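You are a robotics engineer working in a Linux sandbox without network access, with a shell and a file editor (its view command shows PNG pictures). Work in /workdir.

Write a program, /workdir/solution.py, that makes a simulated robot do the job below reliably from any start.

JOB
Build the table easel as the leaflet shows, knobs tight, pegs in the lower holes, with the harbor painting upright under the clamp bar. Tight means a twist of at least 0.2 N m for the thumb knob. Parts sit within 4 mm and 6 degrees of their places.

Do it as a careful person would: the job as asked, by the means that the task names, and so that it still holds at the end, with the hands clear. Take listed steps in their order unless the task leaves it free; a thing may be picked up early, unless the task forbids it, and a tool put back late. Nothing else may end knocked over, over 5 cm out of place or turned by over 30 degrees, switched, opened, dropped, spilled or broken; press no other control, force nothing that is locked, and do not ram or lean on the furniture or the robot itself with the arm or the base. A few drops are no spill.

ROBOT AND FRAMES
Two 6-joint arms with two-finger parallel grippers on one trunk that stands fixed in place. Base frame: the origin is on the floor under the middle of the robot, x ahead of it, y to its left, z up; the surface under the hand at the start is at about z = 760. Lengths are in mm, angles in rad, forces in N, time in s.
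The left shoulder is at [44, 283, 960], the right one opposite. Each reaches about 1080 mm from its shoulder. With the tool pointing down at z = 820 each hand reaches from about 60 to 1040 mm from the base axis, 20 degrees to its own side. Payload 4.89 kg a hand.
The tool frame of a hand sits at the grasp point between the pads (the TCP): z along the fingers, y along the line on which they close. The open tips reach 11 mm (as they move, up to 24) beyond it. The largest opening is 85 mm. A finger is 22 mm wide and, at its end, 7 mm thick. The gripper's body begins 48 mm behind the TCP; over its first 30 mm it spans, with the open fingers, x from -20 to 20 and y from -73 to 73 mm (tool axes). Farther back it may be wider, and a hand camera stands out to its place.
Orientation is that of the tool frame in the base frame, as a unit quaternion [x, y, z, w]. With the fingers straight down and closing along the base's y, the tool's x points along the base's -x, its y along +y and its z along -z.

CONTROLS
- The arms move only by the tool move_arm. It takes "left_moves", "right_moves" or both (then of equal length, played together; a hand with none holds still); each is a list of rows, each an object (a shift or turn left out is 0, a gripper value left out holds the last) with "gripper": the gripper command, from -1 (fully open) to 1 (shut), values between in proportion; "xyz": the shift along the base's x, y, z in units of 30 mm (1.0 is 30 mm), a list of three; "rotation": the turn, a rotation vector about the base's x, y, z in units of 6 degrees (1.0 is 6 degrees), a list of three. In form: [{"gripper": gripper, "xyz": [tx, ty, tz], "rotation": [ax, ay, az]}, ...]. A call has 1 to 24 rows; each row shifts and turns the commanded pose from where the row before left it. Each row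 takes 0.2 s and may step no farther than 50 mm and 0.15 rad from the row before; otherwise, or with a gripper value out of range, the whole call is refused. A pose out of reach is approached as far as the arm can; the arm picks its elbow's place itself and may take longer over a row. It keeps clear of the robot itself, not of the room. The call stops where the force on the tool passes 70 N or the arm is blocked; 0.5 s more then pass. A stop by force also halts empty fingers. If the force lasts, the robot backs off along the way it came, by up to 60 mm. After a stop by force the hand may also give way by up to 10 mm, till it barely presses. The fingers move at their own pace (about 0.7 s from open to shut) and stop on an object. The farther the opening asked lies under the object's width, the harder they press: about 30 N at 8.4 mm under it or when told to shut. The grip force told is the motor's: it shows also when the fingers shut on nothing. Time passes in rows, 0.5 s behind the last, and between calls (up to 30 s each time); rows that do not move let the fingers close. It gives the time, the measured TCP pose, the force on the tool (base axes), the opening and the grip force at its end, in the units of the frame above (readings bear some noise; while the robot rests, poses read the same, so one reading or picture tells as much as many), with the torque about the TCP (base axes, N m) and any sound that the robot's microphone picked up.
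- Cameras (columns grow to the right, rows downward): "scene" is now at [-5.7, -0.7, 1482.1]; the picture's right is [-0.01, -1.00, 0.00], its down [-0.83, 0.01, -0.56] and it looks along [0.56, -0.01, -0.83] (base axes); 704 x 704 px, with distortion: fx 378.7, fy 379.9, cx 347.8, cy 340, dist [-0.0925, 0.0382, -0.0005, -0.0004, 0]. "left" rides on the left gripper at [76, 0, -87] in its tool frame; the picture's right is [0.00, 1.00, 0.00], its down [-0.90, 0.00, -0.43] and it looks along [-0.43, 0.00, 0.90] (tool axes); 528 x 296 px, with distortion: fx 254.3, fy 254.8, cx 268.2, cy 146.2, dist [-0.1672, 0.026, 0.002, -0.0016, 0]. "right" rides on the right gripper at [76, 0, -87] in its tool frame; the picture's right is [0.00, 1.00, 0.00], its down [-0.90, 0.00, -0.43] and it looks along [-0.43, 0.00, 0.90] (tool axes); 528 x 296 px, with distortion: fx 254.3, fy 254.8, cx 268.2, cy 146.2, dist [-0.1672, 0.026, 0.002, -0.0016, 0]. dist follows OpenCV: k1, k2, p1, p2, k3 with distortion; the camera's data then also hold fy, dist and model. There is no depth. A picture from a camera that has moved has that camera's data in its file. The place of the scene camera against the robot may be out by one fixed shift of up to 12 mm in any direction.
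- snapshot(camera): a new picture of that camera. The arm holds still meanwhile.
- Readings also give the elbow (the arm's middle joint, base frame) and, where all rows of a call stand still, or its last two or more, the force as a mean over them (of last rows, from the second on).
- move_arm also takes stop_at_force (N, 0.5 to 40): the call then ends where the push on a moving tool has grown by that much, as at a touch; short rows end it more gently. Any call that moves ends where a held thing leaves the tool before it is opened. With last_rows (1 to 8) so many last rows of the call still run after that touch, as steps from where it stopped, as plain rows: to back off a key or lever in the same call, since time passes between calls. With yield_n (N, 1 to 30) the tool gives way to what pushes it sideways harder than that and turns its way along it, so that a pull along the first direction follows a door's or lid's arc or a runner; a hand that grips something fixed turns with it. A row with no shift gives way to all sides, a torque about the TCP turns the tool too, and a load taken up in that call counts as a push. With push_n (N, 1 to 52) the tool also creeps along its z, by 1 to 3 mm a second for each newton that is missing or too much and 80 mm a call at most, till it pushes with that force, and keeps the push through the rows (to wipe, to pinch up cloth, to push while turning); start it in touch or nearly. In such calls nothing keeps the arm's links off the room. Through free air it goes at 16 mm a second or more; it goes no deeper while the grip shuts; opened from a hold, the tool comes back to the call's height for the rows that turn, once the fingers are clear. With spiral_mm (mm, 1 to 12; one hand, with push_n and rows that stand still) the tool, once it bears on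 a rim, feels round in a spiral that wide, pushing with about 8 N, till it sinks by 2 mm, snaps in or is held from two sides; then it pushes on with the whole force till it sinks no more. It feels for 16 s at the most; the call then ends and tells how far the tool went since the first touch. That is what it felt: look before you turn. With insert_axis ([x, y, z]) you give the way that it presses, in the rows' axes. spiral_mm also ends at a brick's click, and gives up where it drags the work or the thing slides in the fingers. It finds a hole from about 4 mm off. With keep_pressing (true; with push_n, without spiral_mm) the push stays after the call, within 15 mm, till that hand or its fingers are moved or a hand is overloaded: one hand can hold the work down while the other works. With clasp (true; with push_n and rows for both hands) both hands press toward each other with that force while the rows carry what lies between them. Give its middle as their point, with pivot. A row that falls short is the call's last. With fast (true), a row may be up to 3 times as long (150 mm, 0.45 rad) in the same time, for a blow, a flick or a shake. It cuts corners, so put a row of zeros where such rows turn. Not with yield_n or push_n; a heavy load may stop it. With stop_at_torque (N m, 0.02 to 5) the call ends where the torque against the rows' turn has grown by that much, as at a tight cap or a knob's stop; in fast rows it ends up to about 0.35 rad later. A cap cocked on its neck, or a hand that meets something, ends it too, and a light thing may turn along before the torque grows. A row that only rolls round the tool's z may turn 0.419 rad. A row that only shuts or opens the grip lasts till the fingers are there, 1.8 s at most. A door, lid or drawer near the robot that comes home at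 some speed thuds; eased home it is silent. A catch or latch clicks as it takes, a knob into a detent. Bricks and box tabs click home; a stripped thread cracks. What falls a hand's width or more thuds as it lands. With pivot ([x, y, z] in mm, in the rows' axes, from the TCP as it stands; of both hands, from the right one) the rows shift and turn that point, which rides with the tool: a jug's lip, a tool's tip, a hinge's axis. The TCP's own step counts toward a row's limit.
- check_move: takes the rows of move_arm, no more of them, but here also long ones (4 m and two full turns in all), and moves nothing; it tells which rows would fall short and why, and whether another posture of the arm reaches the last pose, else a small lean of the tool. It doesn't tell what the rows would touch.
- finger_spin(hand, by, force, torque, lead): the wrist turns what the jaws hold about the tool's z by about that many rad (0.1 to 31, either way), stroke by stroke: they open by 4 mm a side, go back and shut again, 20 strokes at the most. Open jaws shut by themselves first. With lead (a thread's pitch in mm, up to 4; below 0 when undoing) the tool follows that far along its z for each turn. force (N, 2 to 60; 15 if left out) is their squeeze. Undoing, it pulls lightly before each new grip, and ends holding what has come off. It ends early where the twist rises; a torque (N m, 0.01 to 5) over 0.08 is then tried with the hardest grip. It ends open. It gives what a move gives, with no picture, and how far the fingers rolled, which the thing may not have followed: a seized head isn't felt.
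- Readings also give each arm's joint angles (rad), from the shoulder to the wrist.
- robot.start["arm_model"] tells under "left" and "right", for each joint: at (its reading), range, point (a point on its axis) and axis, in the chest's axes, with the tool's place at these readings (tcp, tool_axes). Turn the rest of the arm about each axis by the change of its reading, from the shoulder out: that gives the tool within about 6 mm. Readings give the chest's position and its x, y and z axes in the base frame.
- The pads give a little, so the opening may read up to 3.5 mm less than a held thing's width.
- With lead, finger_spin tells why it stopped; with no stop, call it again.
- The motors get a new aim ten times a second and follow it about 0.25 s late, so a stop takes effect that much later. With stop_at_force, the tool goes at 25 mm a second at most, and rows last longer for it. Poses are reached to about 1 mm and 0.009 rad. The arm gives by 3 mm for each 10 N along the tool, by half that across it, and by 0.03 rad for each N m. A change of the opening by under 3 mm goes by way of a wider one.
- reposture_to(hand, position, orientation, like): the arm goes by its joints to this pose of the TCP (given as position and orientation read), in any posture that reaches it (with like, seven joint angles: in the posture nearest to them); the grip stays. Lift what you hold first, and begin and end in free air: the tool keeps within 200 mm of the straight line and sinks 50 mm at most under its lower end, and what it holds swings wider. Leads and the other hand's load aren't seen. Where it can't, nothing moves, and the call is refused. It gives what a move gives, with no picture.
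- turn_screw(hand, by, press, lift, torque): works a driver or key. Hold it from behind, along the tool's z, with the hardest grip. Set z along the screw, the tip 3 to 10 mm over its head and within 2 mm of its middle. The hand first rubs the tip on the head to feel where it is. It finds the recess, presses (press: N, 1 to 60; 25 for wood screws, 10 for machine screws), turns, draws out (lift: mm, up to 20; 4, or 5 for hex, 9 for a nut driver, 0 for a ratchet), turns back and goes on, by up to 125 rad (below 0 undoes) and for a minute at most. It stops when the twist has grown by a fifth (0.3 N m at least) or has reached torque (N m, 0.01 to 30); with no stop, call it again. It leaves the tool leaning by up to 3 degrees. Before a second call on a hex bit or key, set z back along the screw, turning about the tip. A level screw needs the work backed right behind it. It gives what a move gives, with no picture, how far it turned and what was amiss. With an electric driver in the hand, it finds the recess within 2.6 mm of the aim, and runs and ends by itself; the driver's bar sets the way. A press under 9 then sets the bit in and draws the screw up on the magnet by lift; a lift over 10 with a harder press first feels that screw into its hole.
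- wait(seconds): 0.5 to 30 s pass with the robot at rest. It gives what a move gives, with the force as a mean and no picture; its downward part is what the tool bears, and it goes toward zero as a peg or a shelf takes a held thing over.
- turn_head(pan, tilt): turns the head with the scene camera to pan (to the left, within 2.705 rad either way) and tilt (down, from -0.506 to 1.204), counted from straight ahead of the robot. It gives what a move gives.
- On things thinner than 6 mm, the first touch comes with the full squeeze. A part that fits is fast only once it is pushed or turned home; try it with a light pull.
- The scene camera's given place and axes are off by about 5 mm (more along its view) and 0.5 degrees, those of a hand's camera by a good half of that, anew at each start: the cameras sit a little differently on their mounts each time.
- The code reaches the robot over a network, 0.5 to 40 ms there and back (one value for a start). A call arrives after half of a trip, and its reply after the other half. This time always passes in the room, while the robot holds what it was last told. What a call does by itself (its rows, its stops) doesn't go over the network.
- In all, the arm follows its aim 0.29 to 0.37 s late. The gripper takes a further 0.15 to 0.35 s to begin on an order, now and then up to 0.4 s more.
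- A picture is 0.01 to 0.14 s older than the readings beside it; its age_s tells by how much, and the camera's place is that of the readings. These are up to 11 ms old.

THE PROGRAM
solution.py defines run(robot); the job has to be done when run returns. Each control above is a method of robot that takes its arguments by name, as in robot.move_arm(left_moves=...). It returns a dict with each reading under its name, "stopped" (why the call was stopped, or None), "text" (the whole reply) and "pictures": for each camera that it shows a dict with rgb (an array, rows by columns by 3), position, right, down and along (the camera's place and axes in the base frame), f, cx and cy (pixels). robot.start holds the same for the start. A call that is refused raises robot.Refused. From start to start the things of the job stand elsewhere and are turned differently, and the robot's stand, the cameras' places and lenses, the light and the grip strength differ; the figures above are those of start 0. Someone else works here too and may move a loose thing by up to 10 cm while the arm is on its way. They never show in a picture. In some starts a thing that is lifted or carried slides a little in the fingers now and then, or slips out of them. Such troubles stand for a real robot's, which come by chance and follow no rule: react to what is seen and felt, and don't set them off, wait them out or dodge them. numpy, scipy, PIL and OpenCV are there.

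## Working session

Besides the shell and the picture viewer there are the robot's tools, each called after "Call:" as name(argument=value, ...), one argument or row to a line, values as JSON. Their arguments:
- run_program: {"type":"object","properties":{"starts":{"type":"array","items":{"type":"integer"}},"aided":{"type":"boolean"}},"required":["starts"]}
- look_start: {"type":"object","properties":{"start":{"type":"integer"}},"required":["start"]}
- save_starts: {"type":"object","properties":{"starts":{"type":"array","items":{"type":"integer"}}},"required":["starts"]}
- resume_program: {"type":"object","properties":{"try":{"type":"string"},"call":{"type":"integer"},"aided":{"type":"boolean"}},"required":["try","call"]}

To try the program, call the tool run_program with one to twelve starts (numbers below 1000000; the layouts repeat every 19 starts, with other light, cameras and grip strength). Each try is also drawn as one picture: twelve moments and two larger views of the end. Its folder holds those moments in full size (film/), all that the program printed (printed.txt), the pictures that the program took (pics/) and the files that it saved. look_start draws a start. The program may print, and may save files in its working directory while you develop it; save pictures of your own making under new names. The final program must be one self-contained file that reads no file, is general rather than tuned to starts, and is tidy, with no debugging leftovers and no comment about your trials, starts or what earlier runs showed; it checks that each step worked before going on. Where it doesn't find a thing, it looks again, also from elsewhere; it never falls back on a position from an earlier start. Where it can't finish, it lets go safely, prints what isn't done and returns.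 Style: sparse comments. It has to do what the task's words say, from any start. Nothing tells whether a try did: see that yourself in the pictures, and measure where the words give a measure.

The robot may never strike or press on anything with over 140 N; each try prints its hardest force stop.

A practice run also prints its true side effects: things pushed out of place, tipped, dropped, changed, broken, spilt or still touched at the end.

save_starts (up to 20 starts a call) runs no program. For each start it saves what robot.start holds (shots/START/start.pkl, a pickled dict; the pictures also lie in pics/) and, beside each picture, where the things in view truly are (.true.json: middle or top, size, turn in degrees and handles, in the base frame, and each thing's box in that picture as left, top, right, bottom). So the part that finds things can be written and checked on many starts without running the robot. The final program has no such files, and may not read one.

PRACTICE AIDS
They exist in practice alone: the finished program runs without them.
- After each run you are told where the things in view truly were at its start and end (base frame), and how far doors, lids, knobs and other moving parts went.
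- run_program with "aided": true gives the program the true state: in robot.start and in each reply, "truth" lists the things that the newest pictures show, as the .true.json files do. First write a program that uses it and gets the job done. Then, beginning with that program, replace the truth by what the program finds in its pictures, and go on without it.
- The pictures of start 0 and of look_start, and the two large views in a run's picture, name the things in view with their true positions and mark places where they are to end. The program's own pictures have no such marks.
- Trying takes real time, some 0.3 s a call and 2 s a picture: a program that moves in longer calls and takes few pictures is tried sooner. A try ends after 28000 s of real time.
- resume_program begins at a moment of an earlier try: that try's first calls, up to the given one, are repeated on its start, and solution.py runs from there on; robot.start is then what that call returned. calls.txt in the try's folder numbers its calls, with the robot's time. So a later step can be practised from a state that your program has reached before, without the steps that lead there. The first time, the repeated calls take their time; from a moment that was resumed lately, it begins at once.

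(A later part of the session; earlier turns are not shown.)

Call:
run_program(
  starts=[38,39,41,44,46,50,51,52,53,54,56],
)

```text
start 38: the program ran to its end; ended at 1843 s after 855 calls; force stops 0; side effects: none; picture: runs/018_start38/film.png
truly, at the start (base frame, mm): easel base middle [660.0, -1.0, 779.0], turned -81.0 degrees; socket rail middle [752.0, 318.0, 796.0], turned -92.0 degrees; easel post middle [571.0, 324.0, 783.0], turned -92.0 degrees; stop peg middle [621.0, -364.0, 775.0], turned -90.0 degrees; easel post middle [625.0, 323.0, 783.0], turned -92.0 degrees; stop peg middle [621.0, -414.0, 775.0], turned -90.0 degrees; easel ledge middle [685.0, 320.0, 787.0], turned -92.0 degrees; harbor painting middle [736.0, -250.0, 782.0], turned -90.0 degrees; clamp bar middle [642.0, -250.0, 780.0], turned -90.0 degrees; top rail middle [583.0, -250.0, 787.0], turned -90.0 degrees; thumb knob middle [725.0, -518.0, 770.0], turned 167.0 degrees; thumb knob middle [644.0, -480.0, 770.0], turned -20.0 degrees; easel knob board middle [678.0, -300.0, 770.0], turned -90.0 degrees; easel post board middle [663.0, 321.0, 768.0], turned -92.0 degrees; easel leaflet middle [922.0, 0.0, 895.0], turned -90.0 degrees; empty half pan middle [895.0, -485.0, 767.0], turned -108.0 degrees
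truly, at the end (base frame, mm): easel base middle [658.0, -2.0, 779.0], turned -81.0 degrees; socket rail middle [658.0, -2.0, 808.0], turned -81.0 degrees; easel post middle [675.0, 46.0, 912.0], turned 9.0 degrees; stop peg middle [672.0, -46.0, 860.0], turned -83.0 degrees; easel post middle [688.0, -43.0, 912.0], turned 9.0 degrees; stop peg middle [658.0, 43.0, 860.0], turned -73.0 degrees; easel ledge middle [667.0, -1.0, 878.0], turned -81.0 degrees; harbor painting middle [676.0, -1.0, 933.0], turned -81.0 degrees; clamp bar middle [692.0, 3.0, 986.0], turned -81.0 degrees; top rail middle [706.0, 5.0, 1026.0], turned 99.0 degrees; thumb knob middle [643.0, 101.0, 802.0], turned -151.0 degrees; thumb knob middle [674.0, -106.0, 802.0], turned -7.0 degrees; easel post board middle [663.0, 321.0, 768.0], turned -92.0 degrees; easel knob board middle [678.0, -300.0, 770.0], turned -90.0 degrees
truly, parts that move: watercolour set lid turns from 0 (shut) to 184 (open) degrees: -0 at the start, -0 to -0 on the way, -0 at the end
ak 0.59 len 159 d=[ 0.9 -0.2  0.3] r=[ 0.  0. -0.]
[796 1735s] track top rail sup 0.70 weak 0.66 len 972 d=[ 0.5 -0.7 -0.5] r=[-2.1  0.1 -0.1]
[796 1735s] rival top rail sup 0.70 weak 0.66 len 971 d=[ 0.5 -0.8 -0.5] r=[-2.2  0.2 -0.1] 389.16 386.06
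[796 1735s] plan top rail right 1.40 0.67 14.00 [-6.6  0.  29.2] r=[177.3   0.   31.3]
[800 1745s] last look top rail sup 0.91 weak 0.90 len 474 d=[ 0.4 -0.1 -0.2] r=[ 0.1 -0.3  0.1]
[804 1748s] last look top rail sup 0.90 weak 0.90 len 551 d=[-0.   0.2 -0.1] r=[ 0.  -0.1 -0.1]
[809 1755s] descent None [1.06 0.26]
[813 1760s] shut 28.10 28 [ 0.7 -0.4  0.6]
[816 1763s] == checkpoint lifted top rail
[824 1783s] grip top rail sup 0.61 weak 0.47 len 688 d=[-0.2 -0.   0. ] r=[-0.2 -0.6 -0.1]
[824 1783s] still post sup 0.72 weak 0.70 len 90 d=[-1.7  0.2 -0.7] r=[0. 0. 0.]
[824 1783s] still post sup 0.84 weak 0.82 len 94 d=[-0.5 -0.1 -0.2] r=[-0. -0.  0.]
[824 1783s] align 0.97 [ 1.23  0.39 42.42] 0.83
[830 1788s] grip top rail sup 0.68 weak 0.64 len 616 d=[-0.1 -0.1 -0.1] r=[-0.1  0.1  0. ]
[830 1788s] still post sup 0.74 weak 0.74 len 71 d=[-0.3  0.1 -0.2] r=[-0.  0. -0.]
[830 1788s] still post sup 0.84 weak 0.84 len 77 d=[-0.1  0.1  0.1] r=[ 0. -0.  0.]
[830 1788s] align 0.27 [ 0.37 -0.14  8.34] 0.24
[831 1790s] == checkpoint aligned top rail
[833 1794s] enter None [-0.15  0.44 -7.2 ] [ 0.8  0.2 -1.4] [ 0.03  0.   -0.02]
[834 1798s] home stopped [-0.17  0.28 -0.34] [-0.6 -0.5  0.5] [-0.01  0.   -0.03]
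[842 1804s] seat top rail sup 0.76 weak 0.72 len 796 d=[-0.2  0.2 -0.3] r=[-0.4 -0.   0. ]
[842 1804s] result [-0.18  0.15 -0.29] 0.44
[843 1805s] == checkpoint end
[853 1835s] track base sup 0.61 weak 0.54 len 1517 d=[-0.1  0.6 -0.3] r=[ 0.  -0.  -0.2]
[853 1835s] review knob sup 0.86 weak 0.85 len 169 d=[-1.2  2.3  0.4] r=[ 0. -0.  0.]
[853 1835s] review knob sup 0.85 weak 0.82 len 175 d=[ 1.3 -0.3 -0.4] r=[ 0.  0. -0.]
[853 1835s] review peg sup 0.67 weak 0.62 len 68 d=[ 0.4 -0.2 -0.1] r=[-0.  0.  0.]
[853 1835s] review peg sup 0.50 weak 0.50 len 72 d=[-1.7 -0.5 -0.3] r=[ 0.  0. -0.]
[853 1835s] review ledge sup 0.58 weak 0.52 len 602 d=[-0.  -0.9  0.9] r=[-0.  -0.   0.1]
[853 1835s] review painting sup 0.52 weak 0.32 len 906 d=[ 1.4 -0.5 -1.2] r=[-0.1 -0.   0.3]
[853 1835s] review clamp bar sup 0.91 weak 0.88 len 656 d=[-0.   1.2 -0.6] r=[ 0.  -0.1 -0. ]
[853 1835s] review top rail sup 0.00 weak 0.00 len 0 d=[-0.  -0.   0.3] r=[0. 0. 0.]
[854 1838s] == checkpoint trouble
The easel is built.
[855 1843s] cpu 290.02

start 39: the program ran to its end; ended at 1899 s after 855 calls; force stops 0; side effects: none; picture: runs/018_start39/film.png
truly, at the start (base frame, mm): easel base middle [714.0, 34.0, 779.0], turned 177.0 degrees; socket rail middle [815.0, 341.0, 796.0], turned -90.0 degrees; easel post middle [594.0, 268.0, 771.0], turned 93.0 degrees; stop peg middle [671.0, -314.0, 775.0], turned -90.0 degrees; easel post middle [688.0, 341.0, 783.0], turned -90.0 degrees; stop peg middle [671.0, -364.0, 775.0], turned -90.0 degrees; easel ledge middle [748.0, 341.0, 787.0], turned -90.0 degrees; harbor painting middle [786.0, -200.0, 782.0], turned -90.0 degrees; clamp bar middle [692.0, -200.0, 780.0], turned -90.0 degrees; top rail middle [633.0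, -200.0, 787.0], turned -90.0 degrees; thumb knob middle [615.0, -442.0, 770.0], turned -152.0 degrees; thumb knob middle [773.0, -314.0, 778.0], turned 6.0 degrees; easel post board middle [726.0, 341.0, 768.0], turned -90.0 degrees; easel knob board middle [728.0, -250.0, 770.0], turned -90.0 degrees; easel leaflet middle [972.0, 50.0, 895.0], turned -90.0 degrees; empty half pan middle [945.0, -435.0, 767.0], turned -108.0 degrees
truly, at the end (base frame, mm): easel base middle [709.0, 52.0, 779.0], turned -91.0 degrees; socket rail middle [709.0, 51.0, 808.0], turned -91.0 degrees; easel post middle [733.0, 96.0, 912.0], turned -2.0 degrees; stop peg middle [716.0, 6.0, 860.0], turned -99.0 degrees; easel post middle [732.0, 6.0, 912.0], turned -2.0 degrees; stop peg middle [717.0, 96.0, 860.0], turned -89.0 degrees; easel ledge middle [718.0, 51.0, 879.0], turned -91.0 degrees; harbor painting middle [726.0, 51.0, 933.0], turned -91.0 degrees; clamp bar middle [743.0, 50.0, 986.0], turned -91.0 degrees; top rail middle [757.0, 49.0, 1026.0], turned -91.0 degrees; thumb knob middle [711.0, 157.0, 802.0], turned -48.0 degrees; thumb knob middle [707.0, -53.0, 802.0], turned 101.0 degrees; easel post board middle [726.0, 341.0, 768.0], turned -90.0 degrees; easel knob board middle [728.0, -250.0, 770.0], turned -90.0 degrees
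truly, parts that move: watercolour set lid turns from 0 (shut) to 184 (open) degrees: -0 at the start, -0 to -0 on the way, -0 at the end
sup 0.56 weak 0.55 len 192 d=[-1.2 -0.6 -0. ] r=[ 0.1 -0.   0.1]
[800 1799s] track top rail sup 0.75 weak 0.73 len 944 d=[ 0.7 -0.8 -0.5] r=[-1.7  0.2 -0.1]
[800 1799s] rival top rail sup 0.75 weak 0.73 len 944 d=[ 0.7 -0.8 -0.5] r=[-1.8  0.2 -0.1] 426.66 428.52
[800 1799s] plan top rail right 1.29 1.17 14.00 [-12.5   0.   28.8] r=[  0. 145.   0.]
[804 1811s] last look top rail sup 0.81 weak 0.63 len 465 d=[ 0.4 -0.2 -0.3] r=[-0.3 -0.  -0. ]
[808 1815s] last look top rail sup 0.79 weak 0.60 len 446 d=[ 0.2  0.  -0. ] r=[-0.1 -0.2  0.1]
[811 1820s] descent None [0.97 0.37]
[813 1823s] shut 27.90 28 [-0.4 -0.6  0.8]
[816 1827s] == checkpoint lifted top rail
[823 1841s] grip top rail sup 0.77 weak 0.49 len 707 d=[-0.1  0.1  0.3] r=[0.1 0.1 0.1]
[823 1841s] still post sup 0.63 weak 0.58 len 233 d=[0.5 0.3 0.1] r=[-0. -0.  0.]
[823 1841s] still post sup 0.80 weak 0.77 len 91 d=[ 1.5  0.3 -0.1] r=[ 0. -0. -0.]
[823 1841s] align 1.13 [-1.83 -0.49 41.6 ] 0.23
[828 1845s] grip top rail sup 0.74 weak 0.50 len 699 d=[0.3 0.1 0.2] r=[-0.  -0.  -0.1]
[828 1845s] still post sup 0.82 weak 0.73 len 205 d=[ 0.6  0.1 -0.2] r=[ 0. -0. -0.]
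[828 1845s] still post sup 0.78 weak 0.74 len 80 d=[0.3 0.2 0.1] r=[ 0.  0. -0.]
[828 1845s] align 0.25 [0.34 0.02 9.32] 0.21
[829 1847s] == checkpoint aligned top rail
[834 1854s] enter None [ 0.08 -0.61 -7.38] [0.6 0.2 0.3] [-0.02  0.   -0.01]
[835 1858s] home stopped [ 0.19 -1.    0.3 ] [0.  0.  1.1] [-0.04  0.02 -0.04]
[843 1864s] seat top rail sup 0.76 weak 0.65 len 795 d=[ 0.3  0.1 -0. ] r=[-0.5 -0.2 -0.2]
[843 1864s] result [ 0.27  0.13 -0.01] 0.60
[844 1866s] == checkpoint end
[853 1892s] track base sup 0.65 weak 0.58 len 1397 d=[ 0.4  0.8 -0.2] r=[ 0.   0.  -0.2]
[853 1892s] review knob sup 0.72 weak 0.67 len 164 d=[ 1.7 -0.3 -0.8] r=[ 0.  0. -0.]
[853 1892s] review knob sup 0.85 weak 0.81 len 183 d=[-0.9 -1.3 -0.7] r=[0. 0. 0.]
[853 1892s] review peg sup 0.46 weak 0.32 len 75 d=[-1.1 -0.1  0.1] r=[-0.  0. -0.]
[853 1892s] review peg sup 0.51 weak 0.47 len 66 d=[-1.  -0.9 -0.4] r=[ 0.  0. -0.]
[853 1892s] review ledge sup 0.67 weak 0.65 len 630 d=[ 0.3 -1.8 -1.7] r=[ 0.3  0.1 -0.1]
[853 1892s] review painting sup 0.59 weak 0.48 len 865 d=[-0.3  0.1 -0.2] r=[-0.2  0.1  0. ]
[853 1892s] review clamp bar sup 0.89 weak 0.80 len 629 d=[-1.4  1.4  0.6] r=[-0.   0.   0.1]
[853 1892s] review top rail sup 0.78 weak 0.77 len 115 d=[ 0.2 -0.1  0.8] r=[ 0. -0. -0.]
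[854 1894s] == checkpoint trouble
The easel is built.
[855 1899s] cpu 275.79

start 41: the program ran to its end; ended at 1804 s after 784 calls; force stops 0; side effects: none; picture: runs/018_start41/film.png
truly, at the start (base frame, mm): easel base middle [667.0, 13.0, 779.0], turned -90.0 degrees; socket rail middle [746.0, 327.0, 796.0], turned -92.0 degrees; easel post middle [566.0, 332.0, 783.0], turned -92.0 degrees; stop peg middle [621.0, -364.0, 775.0], turned -90.0 degrees; easel post middle [620.0, 331.0, 783.0], turned -92.0 degrees; stop peg middle [621.0, -414.0, 775.0], turned -90.0 degrees; easel ledge middle [680.0, 329.0, 787.0], turned -92.0 degrees; harbor painting middle [736.0, -250.0, 782.0], turned -90.0 degrees; clamp bar middle [642.0, -250.0, 780.0], turned -90.0 degrees; top rail middle [583.0, -250.0, 787.0], turned -90.0 degrees; thumb knob middle [763.0, -527.0, 770.0], turned 125.0 degrees; thumb knob middle [657.0, -522.0, 770.0], turned 89.0 degrees; easel knob board middle [678.0, -300.0, 770.0], turned -90.0 degrees; watercolour set lid middle [934.0, -375.0, 779.0], turned to -0.0 degrees (shut 0.0, open 184.0); easel post board middle [658.0, 330.0, 768.0], turned -92.0 degrees; pocket watercolour set middle [935.0, -375.0, 768.0], turned -86.0 degrees
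truly, at the end (base frame, mm): easel base middle [667.0, 12.0, 779.0], turned -91.0 degrees; socket rail middle [668.0, 13.0, 808.0], turned -91.0 degrees; easel post middle [690.0, -32.0, 912.0], turned -1.0 degrees; stop peg middle [674.0, -32.0, 860.0], turned -100.0 degrees; easel post middle [692.0, 58.0, 912.0], turned -1.0 degrees; stop peg middle [675.0, 58.0, 860.0], turned -89.0 degrees; easel ledge middle [676.0, 12.0, 879.0], turned -91.0 degrees; harbor painting middle [684.0, 12.0, 933.0], turned -90.0 degrees; clamp bar middle [702.0, 12.0, 985.0], turned -91.0 degrees; top rail middle [716.0, 12.0, 1026.0], turned -91.0 degrees; thumb knob middle [666.0, -93.0, 802.0], turned 132.0 degrees; thumb knob middle [668.0, 117.0, 802.0], turned 144.0 degrees; easel post board middle [658.0, 329.0, 768.0], turned -92.0 degrees; easel knob board middle [678.0, -300.0, 770.0], turned -90.0 degrees
truly, parts that move: watercolour set lid turns from 0 (shut) to 184 (open) degrees: -0 at the start, -0 to -0 on the way, -0 at the end
sup 0.66 weak 0.64 len 157 d=[-0.1  0.4  0.7] r=[0. 0. 0.]
[726 1701s] track top rail sup 0.70 weak 0.68 len 944 d=[ 0.7 -0.9 -0.3] r=[-2.5 -0.1 -0.2]
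[726 1701s] rival top rail sup 0.70 weak 0.69 len 944 d=[ 0.7 -1.  -0.3] r=[-2.6 -0.  -0.2] 375.84 379.35
[726 1701s] plan top rail right 1.30 0.67 14.00 [-6.6  0.  29.2] r=[  0. 160.   0.]
[731 1715s] last look top rail sup 0.84 weak 0.60 len 541 d=[ 0.1  0.3 -0.2] r=[0.2 0.  0.1]
[735 1719s] last look top rail sup 0.84 weak 0.63 len 637 d=[-0.1  0.2 -0.3] r=[ 0.1 -0.  -0. ]
[740 1727s] descent None [0.34 0.22]
[743 1730s] shut 28.10 28 [0.4 0.  0.9]
[746 1734s] == checkpoint lifted top rail
[753 1748s] grip top rail sup 0.79 weak 0.71 len 881 d=[-0.  -0.  -0.1] r=[-0.1 -0.1  0. ]
[753 1748s] still post sup 0.61 weak 0.53 len 104 d=[-1.1  0.  -1. ] r=[ 0.  0. -0.]
[753 1748s] still post sup 0.75 weak 0.74 len 96 d=[-0.3 -0.2 -0.5] r=[-0. -0.  0.]
[753 1748s] align 0.91 [ 0.22  0.56 42.51] 0.13
[757 1752s] grip top rail sup 0.79 weak 0.71 len 837 d=[ 0.3 -0.1 -0.2] r=[-0.  -0.1  0. ]
[757 1752s] still post sup 0.63 weak 0.59 len 110 d=[-0.3  0.1 -0.8] r=[0. 0. 0.]
[757 1752s] still post sup 0.76 weak 0.72 len 82 d=[ 0.  -0.  -0.2] r=[-0. -0. -0.]
[757 1752s] align 0.51 [ 0.32 -0.06  9.48] 0.07
[758 1754s] == checkpoint aligned top rail
[763 1761s] enter None [-0.67 -0.46 -6.96] [1.  0.2 0.3] [ 0.    0.03 -0.02]
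[764 1765s] home stopped [-0.32 -0.42  0.28] [ 0.2 -0.5  0.5] [ 0.    0.04 -0.03]
[772 1772s] seat top rail sup 0.80 weak 0.80 len 829 d=[-0.3 -0.1  0.1] r=[-0.7  0.1 -0.2]
[772 1772s] result [-0.32 -0.15  0.12] 0.72
[773 1773s] == checkpoint end
[782 1797s] track base sup 0.59 weak 0.49 len 1484 d=[ 0.4 -0.4 -0.1] r=[ 0.  -0.  -0.2]
[782 1797s] review knob sup 0.84 weak 0.82 len 171 d=[ 0.4 -1.6 -0.7] r=[ 0.  0. -0.]
[782 1797s] review knob sup 0.83 weak 0.79 len 174 d=[ 0.1 -0.7 -0.9] r=[-0.  0. -0.]
[782 1797s] review peg sup 0.39 weak 0.31 len 80 d=[-0.7  0.1  0.4] r=[-0.  0. -0.]
[782 1797s] review peg sup 0.50 weak 0.39 len 77 d=[-0.8  0.3  0.3] r=[-0.  0. -0.]
[782 1797s] review ledge sup 0.56 weak 0.49 len 672 d=[ 0.2 -1.8 -2.2] r=[ 0.3  0.3 -0.2]
[782 1797s] review painting sup 0.44 weak 0.37 len 762 d=[0.3 0.2 1.6] r=[-0.3  0.  -0. ]
[782 1797s] review clamp bar sup 0.87 weak 0.73 len 587 d=[-0.6  1.1  1.2] r=[-0.6  0.1  0. ]
[782 1797s] review top rail sup 0.77 weak 0.76 len 187 d=[-0.2  0.2  1.1] r=[0.  0.1 0. ]
[783 1799s] == checkpoint trouble
The easel is built.
[784 1804s] cpu 260.83

start 44: the program ran to its end; ended at 1880 s after 843 calls; force stops 0; side effects: none; picture: runs/018_start44/film.png
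truly, at the start (base frame, mm): easel base middle [705.0, 100.0, 779.0], turned -90.0 degrees; socket rail middle [758.0, 398.0, 796.0], turned -88.0 degrees; easel post middle [577.0, 391.0, 783.0], turned -88.0 degrees; stop peg middle [621.0, -264.0, 775.0], turned -90.0 degrees; easel post middle [631.0, 393.0, 783.0], turned -88.0 degrees; stop peg middle [621.0, -314.0, 775.0], turned -90.0 degrees; easel ledge middle [691.0, 396.0, 787.0], turned -88.0 degrees; harbor painting middle [736.0, -150.0, 782.0], turned -90.0 degrees; clamp bar middle [642.0, -150.0, 780.0], turned -90.0 degrees; top rail middle [632.0, -382.0, 771.0], turned -176.0 degrees; thumb knob middle [579.0, -187.0, 778.0], turned -175.0 degrees; thumb knob middle [552.0, -23.0, 770.0], turned -84.0 degrees; easel post board middle [669.0, 395.0, 768.0], turned -88.0 degrees; easel knob board middle [678.0, -200.0, 770.0], turned -90.0 degrees; easel leaflet middle [922.0, 100.0, 895.0], turned -90.0 degrees
truly, at the end (base frame, mm): easel base middle [705.0, 98.0, 779.0], turned -91.0 degrees; socket rail middle [705.0, 99.0, 808.0], turned -91.0 degrees; easel post middle [729.0, 143.0, 912.0], turned -2.0 degrees; stop peg middle [712.0, 143.0, 860.0], turned -88.0 degrees; easel post middle [728.0, 53.0, 912.0], turned -2.0 degrees; stop peg middle [712.0, 53.0, 860.0], turned -93.0 degrees; easel ledge middle [713.0, 98.0, 879.0], turned -91.0 degrees; harbor painting middle [722.0, 98.0, 933.0], turned -91.0 degrees; clamp bar middle [739.0, 98.0, 986.0], turned -91.0 degrees; top rail middle [754.0, 96.0, 1026.0], turned -91.0 degrees; thumb knob middle [704.0, -7.0, 802.0], turned 92.0 degrees; thumb knob middle [707.0, 203.0, 802.0], turned -163.0 degrees; easel post board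 middle [669.0, 395.0, 768.0], turned -88.0 degrees; easel knob board middle [678.0, -200.0, 770.0], turned -90.0 degrees
truly, parts that move: watercolour set lid turns from 0 (shut) to 184 (open) degrees: -0 at the start, -0 to -0 on the way, -0 at the end
ost sup 0.67 weak 0.62 len 232 d=[-0.   0.   0.1] r=[0.1 0.  0.1]
[782 1773s] track top rail sup 0.76 weak 0.69 len 1024 d=[-0.1  0.4 -0.1] r=[0.9 0.3 0.1]
[782 1773s] rival top rail sup 0.76 weak 0.69 len 1024 d=[-0.1  0.4 -0.1] r=[1.  0.3 0.1] 466.64 466.54
[782 1773s] plan top rail right 1.56 1.17 14.00 [-12.5   0.   28.8] r=[  0. 145.   0.]
[787 1785s] last look top rail sup 0.75 weak 0.64 len 494 d=[ 0.4 -0.1 -0.1] r=[-0.  -0.1 -0. ]
[791 1789s] last look top rail sup 0.72 weak 0.60 len 493 d=[ 0.4 -0.  -0.3] r=[-0.1 -0.1 -0.1]
[796 1796s] descent None [1.42 0.14]
[800 1801s] shut 28.00 28 [-0.6 -0.1 -0.3]
[803 1805s] == checkpoint lifted top rail
[810 1822s] grip top rail sup 0.79 weak 0.76 len 708 d=[0.7 0.1 0.2] r=[ 0.  -0.1  0.3]
[810 1822s] still post sup 0.67 weak 0.62 len 235 d=[ 0.4 -0.  -0.4] r=[-0.  0. -0.]
[810 1822s] still post sup 0.71 weak 0.68 len 93 d=[ 0.5 -0.2 -0.5] r=[-0. -0.  0.]
[810 1822s] align 0.71 [ 0.58  0.66 43.51] 0.33
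[815 1827s] grip top rail sup 0.75 weak 0.68 len 708 d=[ 0.1 -0.6 -0. ] r=[ 0.1 -0.1  0. ]
[815 1827s] still post sup 0.82 weak 0.72 len 203 d=[ 0.  -0.3 -0.5] r=[-0.  0. -0.]
[815 1827s] still post sup 0.77 weak 0.73 len 76 d=[ 0.  -0.2 -0.4] r=[-0.  0.  0.]
[815 1827s] align 0.55 [-0.54 -0.13  9.16] 0.50
[816 1828s] == checkpoint aligned top rail
[821 1836s] enter None [ 0.88 -1.57 -6.09] [-0.9  0.6 -1.3] [ 0.03  0.01 -0.02]
[822 1839s] home stopped [ 0.96 -1.56  0.96] [0.9 0.5 2.2] [-0.01 -0.02 -0.01]
[830 1845s] seat top rail sup 0.73 weak 0.70 len 797 d=[0.9 0.  0.3] r=[-0.9 -0.2 -0.5]
[830 1845s] result [0.95 0.04 0.26] 1.08
[831 1847s] == checkpoint end
[841 1872s] track base sup 0.55 weak 0.44 len 1709 d=[-0.1 -0.4 -0.9] r=[-0.  -0.   0.1]
[841 1872s] review knob sup 0.85 weak 0.84 len 142 d=[-0.5 -0.3 -0.4] r=[ 0. -0. -0.]
[841 1872s] review knob sup 0.85 weak 0.82 len 141 d=[ 0.2 -1.1 -0.3] r=[ 0.  0. -0.]
[841 1872s] review peg sup 0.40 weak 0.31 len 92 d=[-0.1  0.5  0.4] r=[-0.  0.  0.]
[841 1872s] review peg sup 0.44 weak 0.37 len 91 d=[0.  0.6 0.5] r=[-0.  0.  0.]
[841 1872s] review ledge sup 0.59 weak 0.59 len 612 d=[ 0.3 -2.8 -2.9] r=[ 0.3  0.2 -0.1]
[841 1872s] review painting sup 0.50 weak 0.50 len 666 d=[ 0.6 -0.   0. ] r=[-0.2 -0.   0.1]
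[841 1872s] review clamp bar sup 0.91 weak 0.88 len 533 d=[0.7 1.3 0.2] r=[-0.3  0.1 -0. ]
[841 1872s] review top rail sup 0.91 weak 0.90 len 160 d=[0.9 0.1 1.9] r=[0.  0.1 0. ]
[842 1875s] == checkpoint trouble
The easel is built.
[843 1880s] cpu 270.46

start 46: the program ran to its end; ended at 1870 s after 828 calls; force stops 0; side effects: none; picture: runs/018_start46/film.png
truly, at the start (base frame, mm): easel base middle [739.0, 106.0, 779.0], turned -87.0 degrees; socket rail middle [811.0, 428.0, 796.0], turned -92.0 degrees; easel post middle [631.0, 433.0, 783.0], turned -92.0 degrees; stop peg middle [671.0, -264.0, 775.0], turned -90.0 degrees; easel post middle [685.0, 432.0, 783.0], turned -92.0 degrees; stop peg middle [671.0, -314.0, 775.0], turned -90.0 degrees; easel ledge middle [745.0, 430.0, 787.0], turned -92.0 degrees; harbor painting middle [786.0, -150.0, 782.0], turned -90.0 degrees; clamp bar middle [692.0, -150.0, 780.0], turned -90.0 degrees; top rail middle [607.0, 1.0, 775.0], turned 97.0 degrees; thumb knob middle [697.0, -422.0, 770.0], turned -21.0 degrees; thumb knob middle [588.0, -385.0, 770.0], turned 1.0 degrees; easel post board middle [723.0, 431.0, 768.0], turned -92.0 degrees; easel knob board middle [728.0, -200.0, 770.0], turned -90.0 degrees
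truly, at the end (base frame, mm): easel base middle [736.0, 105.0, 779.0], turned -87.0 degrees; socket rail middle [737.0, 105.0, 808.0], turned -88.0 degrees; easel post middle [759.0, 151.0, 912.0], turned 2.0 degrees; stop peg middle [746.0, 60.0, 860.0], turned -89.0 degrees; easel post middle [762.0, 61.0, 912.0], turned 2.0 degrees; stop peg middle [742.0, 150.0, 860.0], turned -86.0 degrees; easel ledge middle [745.0, 105.0, 879.0], turned -88.0 degrees; harbor painting middle [754.0, 105.0, 933.0], turned -88.0 degrees; clamp bar middle [771.0, 107.0, 986.0], turned -88.0 degrees; top rail middle [785.0, 107.0, 1026.0], turned 92.0 degrees; thumb knob middle [741.0, 0.0, 802.0], turned 30.0 degrees; thumb knob middle [731.0, 210.0, 802.0], turned -69.0 degrees; easel post board middle [723.0, 431.0, 768.0], turned -92.0 degrees
truly, parts that move: watercolour set lid turns from 0 (shut) to 184 (open) degrees: -0 at the start, -0 to -0 on the way, -0 at the end
k post sup 0.65 weak 0.57 len 167 d=[ 1.5 -1.2 -0.4] r=[ 0. -0.  0.]
[775 1769s] track top rail sup 0.72 weak 0.68 len 974 d=[ 0.  -0.2 -1.5] r=[1.3 0.3 0.1]
[775 1769s] rival top rail sup 0.72 weak 0.68 len 975 d=[ 0.  -0.1 -1.5] r=[1.5 0.2 0.1] 407.62 413.39
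[775 1769s] plan top rail left 1.47 0.67 14.00 [ 6.6  0.  29.2] r=[177.3   0.  -31.3]
[780 1781s] last look top rail sup 0.80 weak 0.79 len 539 d=[-0.6  0.1  0. ] r=[ 0.1  0.  -0. ]
[784 1785s] last look top rail sup 0.80 weak 0.79 len 634 d=[-0.   0.  -0.1] r=[ 0.1 -0.   0. ]
[786 1789s] descent None [0.9  0.28]
[789 1793s] shut 28.10 28 [-0.3 -0.5  0.4]
[792 1796s] == checkpoint lifted top rail
[799 1811s] grip top rail sup 0.79 weak 0.76 len 804 d=[-0.4  0.5  1.1] r=[-0.1 -0.1 -0.2]
[799 1811s] still post sup 0.78 weak 0.65 len 98 d=[0.5 0.3 0. ] r=[ 0. -0.  0.]
[799 1811s] still post sup 0.63 weak 0.48 len 134 d=[-0.6  0.8  0.1] r=[-0.   0.  -0.1]
[799 1811s] align 1.09 [-0.41 -0.54 44.14] 0.13
[803 1814s] grip top rail sup 0.75 weak 0.69 len 747 d=[ 0.2 -0.4  0. ] r=[-0.  -0.1 -0. ]
[803 1814s] still post sup 0.85 weak 0.84 len 74 d=[0.1 0.2 0. ] r=[ 0. -0.  0.]
[803 1814s] still post sup 0.81 weak 0.77 len 144 d=[-0.4  0.3 -0.2] r=[ 0.  0. -0.]
[803 1814s] align 0.75 [ 0.67 -0.43  9.4 ] 0.31
[804 1816s] == checkpoint aligned top rail
[806 1821s] enter None [-0.31 -0.44 -7.46] [0.8 0.3 0.1] [-0.02  0.01  0.01]
[807 1824s] home stopped [-0.59 -1.31 -0.3 ] [0.8 1.  0.3] [-0.06  0.   -0.01]
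[815 1831s] seat top rail sup 0.80 weak 0.78 len 823 d=[-0.5  0.6 -0.4] r=[-0.2  0.1  0.6]
[815 1831s] result [-0.49  0.63 -0.39] 0.62
[816 1833s] == checkpoint end
[826 1861s] track base sup 0.61 weak 0.53 len 1410 d=[ 0.3  0.2 -0.1] r=[ 0.   0.  -0.1]
[826 1861s] review knob sup 0.81 weak 0.78 len 171 d=[-1.6  3.2 -0.9] r=[ 0. -0.  0.]
[826 1861s] review knob sup 0.84 weak 0.82 len 174 d=[0.1 1.7 0.8] r=[ 0.  0. -0.]
[826 1861s] review peg sup 0.55 weak 0.51 len 65 d=[-0.7  0.8  0.4] r=[-0. -0. -0.]
[826 1861s] review peg sup 0.60 weak 0.52 len 63 d=[-0.   0.3  0.2] r=[-0. -0.  0.]
[826 1861s] review ledge sup 0.74 weak 0.74 len 713 d=[-0.3 -0.9 -0.1] r=[0.4 0.2 0.2]
[826 1861s] review painting sup 0.50 weak 0.48 len 897 d=[ 0.7 -0.1  1.3] r=[-0.3  0.2 -0. ]
[826 1861s] review clamp bar sup 0.88 weak 0.87 len 558 d=[ 0.4 -0.1  0.9] r=[-0.4 -0.1 -0. ]
[826 1861s] review top rail sup 0.84 weak 0.84 len 160 d=[0.1 0.2 1. ] r=[0. 0. 0.]
[827 1864s] == checkpoint trouble
The easel is built.
[828 1869s] cpu 282.06

start 50: the program ran to its end; ended at 2034 s after 897 calls; force stops 0; side effects: none; picture: runs/018_start50/film.png
truly, at the start (base frame, mm): easel base middle [745.0, -3.0, 779.0], turned -90.0 degrees; socket rail middle [815.0, 319.0, 796.0], turned -92.0 degrees; easel post middle [635.0, 325.0, 783.0], turned -92.0 degrees; stop peg middle [671.0, -364.0, 775.0], turned -90.0 degrees; easel post middle [689.0, 323.0, 783.0], turned -92.0 degrees; stop peg middle [671.0, -414.0, 775.0], turned -90.0 degrees; easel ledge middle [749.0, 321.0, 787.0], turned -92.0 degrees; harbor painting middle [786.0, -250.0, 782.0], turned -90.0 degrees; clamp bar middle [692.0, -250.0, 780.0], turned -90.0 degrees; top rail middle [586.0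, -351.0, 774.0], turned -87.0 degrees; thumb knob middle [746.0, -357.0, 778.0], turned -88.0 degrees; thumb knob middle [616.0, -129.0, 770.0], turned -163.0 degrees; easel knob board middle [728.0, -300.0, 770.0], turned -90.0 degrees; easel post board middle [727.0, 322.0, 768.0], turned -92.0 degrees
truly, at the end (base frame, mm): easel base middle [743.0, -3.0, 779.0], turned -89.0 degrees; socket rail middle [744.0, -3.0, 808.0], turned -89.0 degrees; easel post middle [768.0, -48.0, 912.0], turned 0.0 degrees; stop peg middle [751.0, -49.0, 860.0], turned -90.0 degrees; easel post middle [766.0, 42.0, 912.0], turned 1.0 degrees; stop peg middle [750.0, 42.0, 860.0], turned -87.0 degrees; easel ledge middle [752.0, -4.0, 879.0], turned -89.0 degrees; harbor painting middle [760.0, -3.0, 933.0], turned -90.0 degrees; clamp bar middle [777.0, -3.0, 986.0], turned -89.0 degrees; top rail middle [791.0, -3.0, 1026.0], turned 91.0 degrees; thumb knob middle [742.0, 102.0, 802.0], turned 5.0 degrees; thumb knob middle [745.0, -108.0, 802.0], turned -178.0 degrees; easel post board middle [727.0, 322.0, 768.0], turned -92.0 degrees; easel knob board middle [728.0, -300.0, 770.0], turned -90.0 degrees
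truly, parts that move: watercolour set lid turns from 0 (shut) to 184 (open) degrees: -0 at the start, -0 to -0 on the way, -0 at the end
top rail right -0.70 3.25 6.00 [ 50.  -15.2  11. ] r=[-90.  -0.  -0.]
[813 1874s] last look top rail sup 0.73 weak 0.66 len 414 d=[-0.2 -0.1 -0. ] r=[-0.   0.1 -0.3]
[817 1878s] last look top rail sup 0.77 weak 0.74 len 397 d=[-0.2 -0.2 -0.1] r=[-0.  -0.1 -0.1]
[822 1885s] descent None [1.34 0.2 ]
[825 1888s] shut 21.90 22 [ 0.6 -0.6 -0.5]
[828 1892s] == checkpoint lifted top rail
[838 1911s] grip top rail sup 0.71 weak 0.68 len 1012 d=[ 0.6 -1.7 -1.7] r=[-0.3 -0.4  0.1]
[843 1924s] grip top rail sup 0.71 weak 0.58 len 1064 d=[-0.1  0.3  0.2] r=[-0.2  0.2 -0.3]
[848 1933s] descent None [1.23 0.18]
[851 1936s] shut 27.80 28 [-0.7  0.5  0.3]
[864 1973s] grip top rail sup 0.73 weak 0.70 len 775 d=[ 0.  -0.  -3.3] r=[-0.   0.3  0. ]
[864 1973s] still post sup 0.76 weak 0.74 len 102 d=[-0.9 -0.1 -0.2] r=[-0.  0.  0.]
[864 1973s] still post sup 0.65 weak 0.55 len 231 d=[ 0.6 -0.4  0.3] r=[-0.  0.  0.]
[864 1973s] align 3.31 [-0.26  0.22 39.22] 0.20
[869 1978s] grip top rail sup 0.78 weak 0.77 len 687 d=[0.  0.2 0.2] r=[-0.1  0.   0.2]
[869 1978s] still post sup 0.74 weak 0.74 len 81 d=[-0.2  0.1  0.1] r=[ 0. -0.  0.]
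[869 1978s] still post sup 0.86 weak 0.80 len 214 d=[ 0.2 -0.3  0.1] r=[-0.  0.  0.]
[869 1978s] align 0.27 [0.15 0.5  8.55] 0.20
[870 1979s] == checkpoint aligned top rail
[875 1987s] enter None [-0.49 -0.96 -8.02] [-1.   0.1 -0.3] [ 0.   -0.02  0.01]
[876 1990s] home stopped [-0.72 -0.74  0.2 ] [-0.2  0.   1.1] [-0.03 -0.03 -0.01]
[884 1996s] seat top rail sup 0.79 weak 0.79 len 800 d=[-0.1 -0.4  0.5] r=[-0.4  0.1 -0.3]
[884 1996s] result [-0.1  -0.39  0.53] 0.52
[885 1997s] == checkpoint end
[895 2026s] track base sup 0.60 weak 0.53 len 1383 d=[0.2 0.4 0. ] r=[ 0.  -0.  -0.1]
[895 2026s] review knob sup 0.82 weak 0.80 len 173 d=[-0.3  1.3 -0.4] r=[ 0.  0. -0.]
[895 2026s] review knob sup 0.77 weak 0.70 len 173 d=[-0.  -0.4 -0.4] r=[ 0. -0. -0.]
[895 2026s] review peg sup 0.50 weak 0.42 len 66 d=[-1.  -0.2  0.1] r=[-0. -0. -0.]
[895 2026s] review peg sup 0.52 weak 0.43 len 70 d=[-1.7  0.2 -0. ] r=[-0. -0. -0.]
[895 2026s] review ledge sup 0.65 weak 0.63 len 624 d=[ 0.2 -1.6 -1.2] r=[ 0.3 -0.   0. ]
[895 2026s] review painting sup 0.54 weak 0.52 len 878 d=[-0.   0.5  0.3] r=[-0.1 -0.6  0.3]
[895 2026s] review clamp bar sup 0.86 weak 0.75 len 584 d=[-0.1  0.9  1.3] r=[-0.4 -0.3 -0. ]
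[895 2026s] review top rail sup 0.90 weak 0.86 len 121 d=[-0.2 -0.1 -0.2] r=[-0.  0.  0.]
[896 2029s] == checkpoint trouble
The easel is built.
[897 2033s] cpu 352.35

start 51: the program ran to its end; ended at 2017 s after 898 calls; force stops 0; side effects: none; picture: runs/018_start51/film.png
truly, at the start (base frame, mm): easel base middle [739.0, 91.0, 779.0], turned -92.0 degrees; socket rail middle [805.0, 414.0, 796.0], turned -90.0 degrees; easel post middle [604.0, 443.0, 780.0], turned 79.0 degrees; stop peg middle [671.0, -264.0, 775.0], turned -90.0 degrees; easel post middle [678.0, 413.0, 783.0], turned -90.0 degrees; stop peg middle [671.0, -314.0, 775.0], turned -90.0 degrees; easel ledge middle [738.0, 414.0, 787.0], turned -90.0 degrees; harbor painting middle [786.0, -150.0, 782.0], turned -90.0 degrees; clamp bar middle [692.0, -150.0, 780.0], turned -90.0 degrees; top rail middle [633.0, -150.0, 787.0], turned -90.0 degrees; thumb knob middle [769.0, -376.0, 770.0], turned -175.0 degrees; thumb knob middle [779.0, -276.0, 778.0], turned -136.0 degrees; easel post board middle [716.0, 414.0, 768.0], turned -90.0 degrees; easel knob board middle [728.0, -200.0, 770.0], turned -90.0 degrees
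truly, at the end (base frame, mm): easel base middle [738.0, 90.0, 779.0], turned -92.0 degrees; socket rail middle [739.0, 90.0, 808.0], turned -92.0 degrees; easel post middle [764.0, 134.0, 912.0], turned -2.0 degrees; stop peg middle [744.0, 45.0, 860.0], turned -94.0 degrees; easel post middle [761.0, 44.0, 912.0], turned -2.0 degrees; stop peg middle [747.0, 135.0, 860.0], turned -85.0 degrees; easel ledge middle [747.0, 90.0, 879.0], turned -92.0 degrees; harbor painting middle [755.0, 89.0, 933.0], turned -92.0 degrees; clamp bar middle [773.0, 88.0, 985.0], turned -92.0 degrees; top rail middle [787.0, 89.0, 1026.0], turned -92.0 degrees; thumb knob middle [734.0, -14.0, 802.0], turned -108.0 degrees; thumb knob middle [741.0, 195.0, 802.0], turned 134.0 degrees; easel post board middle [716.0, 414.0, 768.0], turned -90.0 degrees
truly, parts that move: watercolour set lid turns from 0 (shut) to 184 (open) degrees: -0 at the start, -0 to -0 on the way, -0 at the end
t sup 0.79 weak 0.74 len 247 d=[ 0.1 -0.7  0.5] r=[ 0.  0. -0.]
[840 1901s] track top rail sup 0.65 weak 0.53 len 1045 d=[ 0.3 -0.5  0.2] r=[-0.6  0.2  0.1]
[840 1901s] rival top rail sup 0.65 weak 0.54 len 1044 d=[ 0.3 -0.5  0.2] r=[-0.7  0.2  0.1] 365.05 365.98
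[840 1901s] plan top rail left 0.73 1.17 14.00 [-12.5   0.   28.8] r=[  0. 145.   0.]
[845 1922s] last look top rail sup 0.82 weak 0.67 len 498 d=[-0.3  0.4 -0.3] r=[ 0.3  0.  -0.1]
[849 1926s] last look top rail sup 0.77 weak 0.69 len 488 d=[ 0.   0.2 -0.1] r=[ 0.3 -0.  -0.2]
[854 1933s] descent None [1.62 0.28]
[857 1937s] shut 27.90 28 [0.  0.1 0.2]
[860 1941s] == checkpoint lifted top rail
[867 1956s] grip top rail sup 0.82 weak 0.74 len 696 d=[ 0.  -0.3 -0.3] r=[0.1 0.2 0.4]
[867 1956s] still post sup 0.77 weak 0.74 len 94 d=[ 0.   0.1 -0. ] r=[ 0.  0. -0.]
[867 1956s] still post sup 0.69 weak 0.66 len 262 d=[-0.2  0.4 -0.7] r=[ 0. -0. -0.]
[867 1956s] align 0.53 [ 0.2  -0.51 41.88] 0.80
[872 1960s] grip top rail sup 0.83 weak 0.78 len 669 d=[-0.1  0.   0. ] r=[ 0.1  0.1 -0. ]
[872 1960s] still post sup 0.73 weak 0.72 len 81 d=[ 0.   0.  -0.1] r=[-0.  0. -0.]
[872 1960s] still post sup 0.79 weak 0.67 len 222 d=[0.1 0.  0. ] r=[ 0. -0.  0.]
[872 1960s] align 0.18 [-0.19  0.4   8.63] 0.39
[873 1962s] == checkpoint aligned top rail
[876 1967s] enter None [-0.31 -0.43 -8.03] [ 0.4 -0.2 -0.3] [0.01 0.04 0.04]
[877 1970s] home stopped [-0.05 -1.44  0.77] [ 1.1 -0.2  0.8] [-0.06 -0.01  0.03]
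[885 1977s] seat top rail sup 0.80 weak 0.80 len 775 d=[-0.2  0.5  0.8] r=[-0.7 -0.  -0.1]
[885 1977s] result [-0.2   0.53  0.76] 0.71
[886 1978s] == checkpoint end
[896 2008s] track base sup 0.62 weak 0.56 len 1438 d=[-0.9  0.9 -0.5] r=[0.  0.  0.1]
[896 2008s] review knob sup 0.84 weak 0.83 len 173 d=[ 0.2  0.7 -0.1] r=[0. 0. 0.]
[896 2008s] review knob sup 0.81 weak 0.78 len 175 d=[-0.7  2.1  0.2] r=[ 0. -0. -0.]
[896 2008s] review peg sup 0.45 weak 0.39 len 66 d=[0.7 1.5 0.2] r=[-0. -0.  0.]
[896 2008s] review peg sup 0.58 weak 0.54 len 58 d=[0.6 0.6 0.5] r=[-0.  0.  0.]
[896 2008s] review ledge sup 0.59 weak 0.54 len 637 d=[ 0.1 -1.7  0.9] r=[ 0.1  0.3 -0.1]
[896 2008s] review painting sup 0.47 weak 0.36 len 937 d=[ 0.8 -0.6  1.3] r=[-0.4 -0.3 -0.1]
[896 2008s] review clamp bar sup 0.83 weak 0.79 len 650 d=[-0.1  0.9  1. ] r=[-0.   0.2  0. ]
[896 2008s] review top rail sup 0.91 weak 0.90 len 228 d=[ 0.4 -0.   0.6] r=[ 0. -0.  0.]
[897 2011s] == checkpoint trouble
The easel is built.
[898 2016s] cpu 311.56

start 52: the program ran to its end; ended at 2023 s after 922 calls; force stops 0; side effects: none; picture: runs/018_start52/film.png
truly, at the start (base frame, mm): easel base middle [722.0, 106.0, 779.0], turned -89.0 degrees; socket rail middle [828.0, 491.0, 796.0], turned 94.0 degrees; easel post middle [630.0, 426.0, 783.0], turned -86.0 degrees; stop peg middle [671.0, -264.0, 775.0], turned -90.0 degrees; easel post middle [684.0, 429.0, 783.0], turned -86.0 degrees; stop peg middle [671.0, -314.0, 775.0], turned -90.0 degrees; easel ledge middle [743.0, 433.0, 787.0], turned -86.0 degrees; harbor painting middle [786.0, -150.0, 782.0], turned -90.0 degrees; clamp bar middle [839.0, -386.0, 772.0], turned -22.0 degrees; top rail middle [593.0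, -207.0, 775.0], turned -94.0 degrees; thumb knob middle [676.0, -102.0, 778.0], turned 154.0 degrees; thumb knob middle [803.0, -298.0, 778.0], turned -172.0 degrees; easel post board middle [721.0, 431.0, 768.0], turned -86.0 degrees; easel knob board middle [728.0, -200.0, 770.0], turned -90.0 degrees
truly, at the end (base frame, mm): easel base middle [724.0, 107.0, 779.0], turned -91.0 degrees; socket rail middle [725.0, 107.0, 808.0], turned -91.0 degrees; easel post middle [749.0, 152.0, 912.0], turned 0.0 degrees; stop peg middle [732.0, 152.0, 860.0], turned -88.0 degrees; easel post middle [747.0, 62.0, 912.0], turned 0.0 degrees; stop peg middle [731.0, 62.0, 860.0], turned -95.0 degrees; easel ledge middle [733.0, 106.0, 879.0], turned -91.0 degrees; harbor painting middle [741.0, 104.0, 933.0], turned -91.0 degrees; clamp bar middle [759.0, 106.0, 985.0], turned -91.0 degrees; top rail middle [773.0, 106.0, 1026.0], turned -91.0 degrees; thumb knob middle [725.0, 212.0, 802.0], turned 13.0 degrees; thumb knob middle [722.0, 2.0, 802.0], turned 168.0 degrees; easel post board middle [721.0, 431.0, 768.0], turned -86.0 degrees
truly, parts that move: watercolour set lid turns from 0 (shut) to 184 (open) degrees: -0 at the start, -0 to -0 on the way, -0 at the end
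s] track post sup 0.74 weak 0.70 len 219 d=[-1.2  0.8  0.3] r=[0. 0. 0.]
[862 1904s] track top rail sup 0.66 weak 0.62 len 983 d=[-0.2  0.8 -0.1] r=[0.5 0.1 0.5]
[862 1904s] rival top rail sup 0.66 weak 0.62 len 983 d=[-0.2  0.8 -0.1] r=[0.9 0.  0.4] 353.98 353.07
[862 1904s] plan top rail left 0.46 2.33 14.00 [ 8.4  0.  34.2] r=[177.3   0.  -31.3]
[868 1930s] last look top rail sup 0.81 weak 0.74 len 537 d=[-0.3  1.1 -0.1] r=[-0.3 -0.4 -0.3]
[872 1933s] last look top rail sup 0.78 weak 0.72 len 631 d=[-0.4 -0.1 -0. ] r=[-0.2  0.2 -0. ]
[876 1939s] descent None [1.03 0.41]
[878 1942s] shut 28.30 28 [-0.4 -0.1  0.3]
[881 1945s] == checkpoint lifted top rail
[888 1961s] grip top rail sup 0.63 weak 0.63 len 899 d=[-0.3  0.2  0.7] r=[-0.3  0.1 -0.1]
[888 1961s] still post sup 0.76 weak 0.72 len 96 d=[0.1 0.1 0. ] r=[ 0. -0.  0.]
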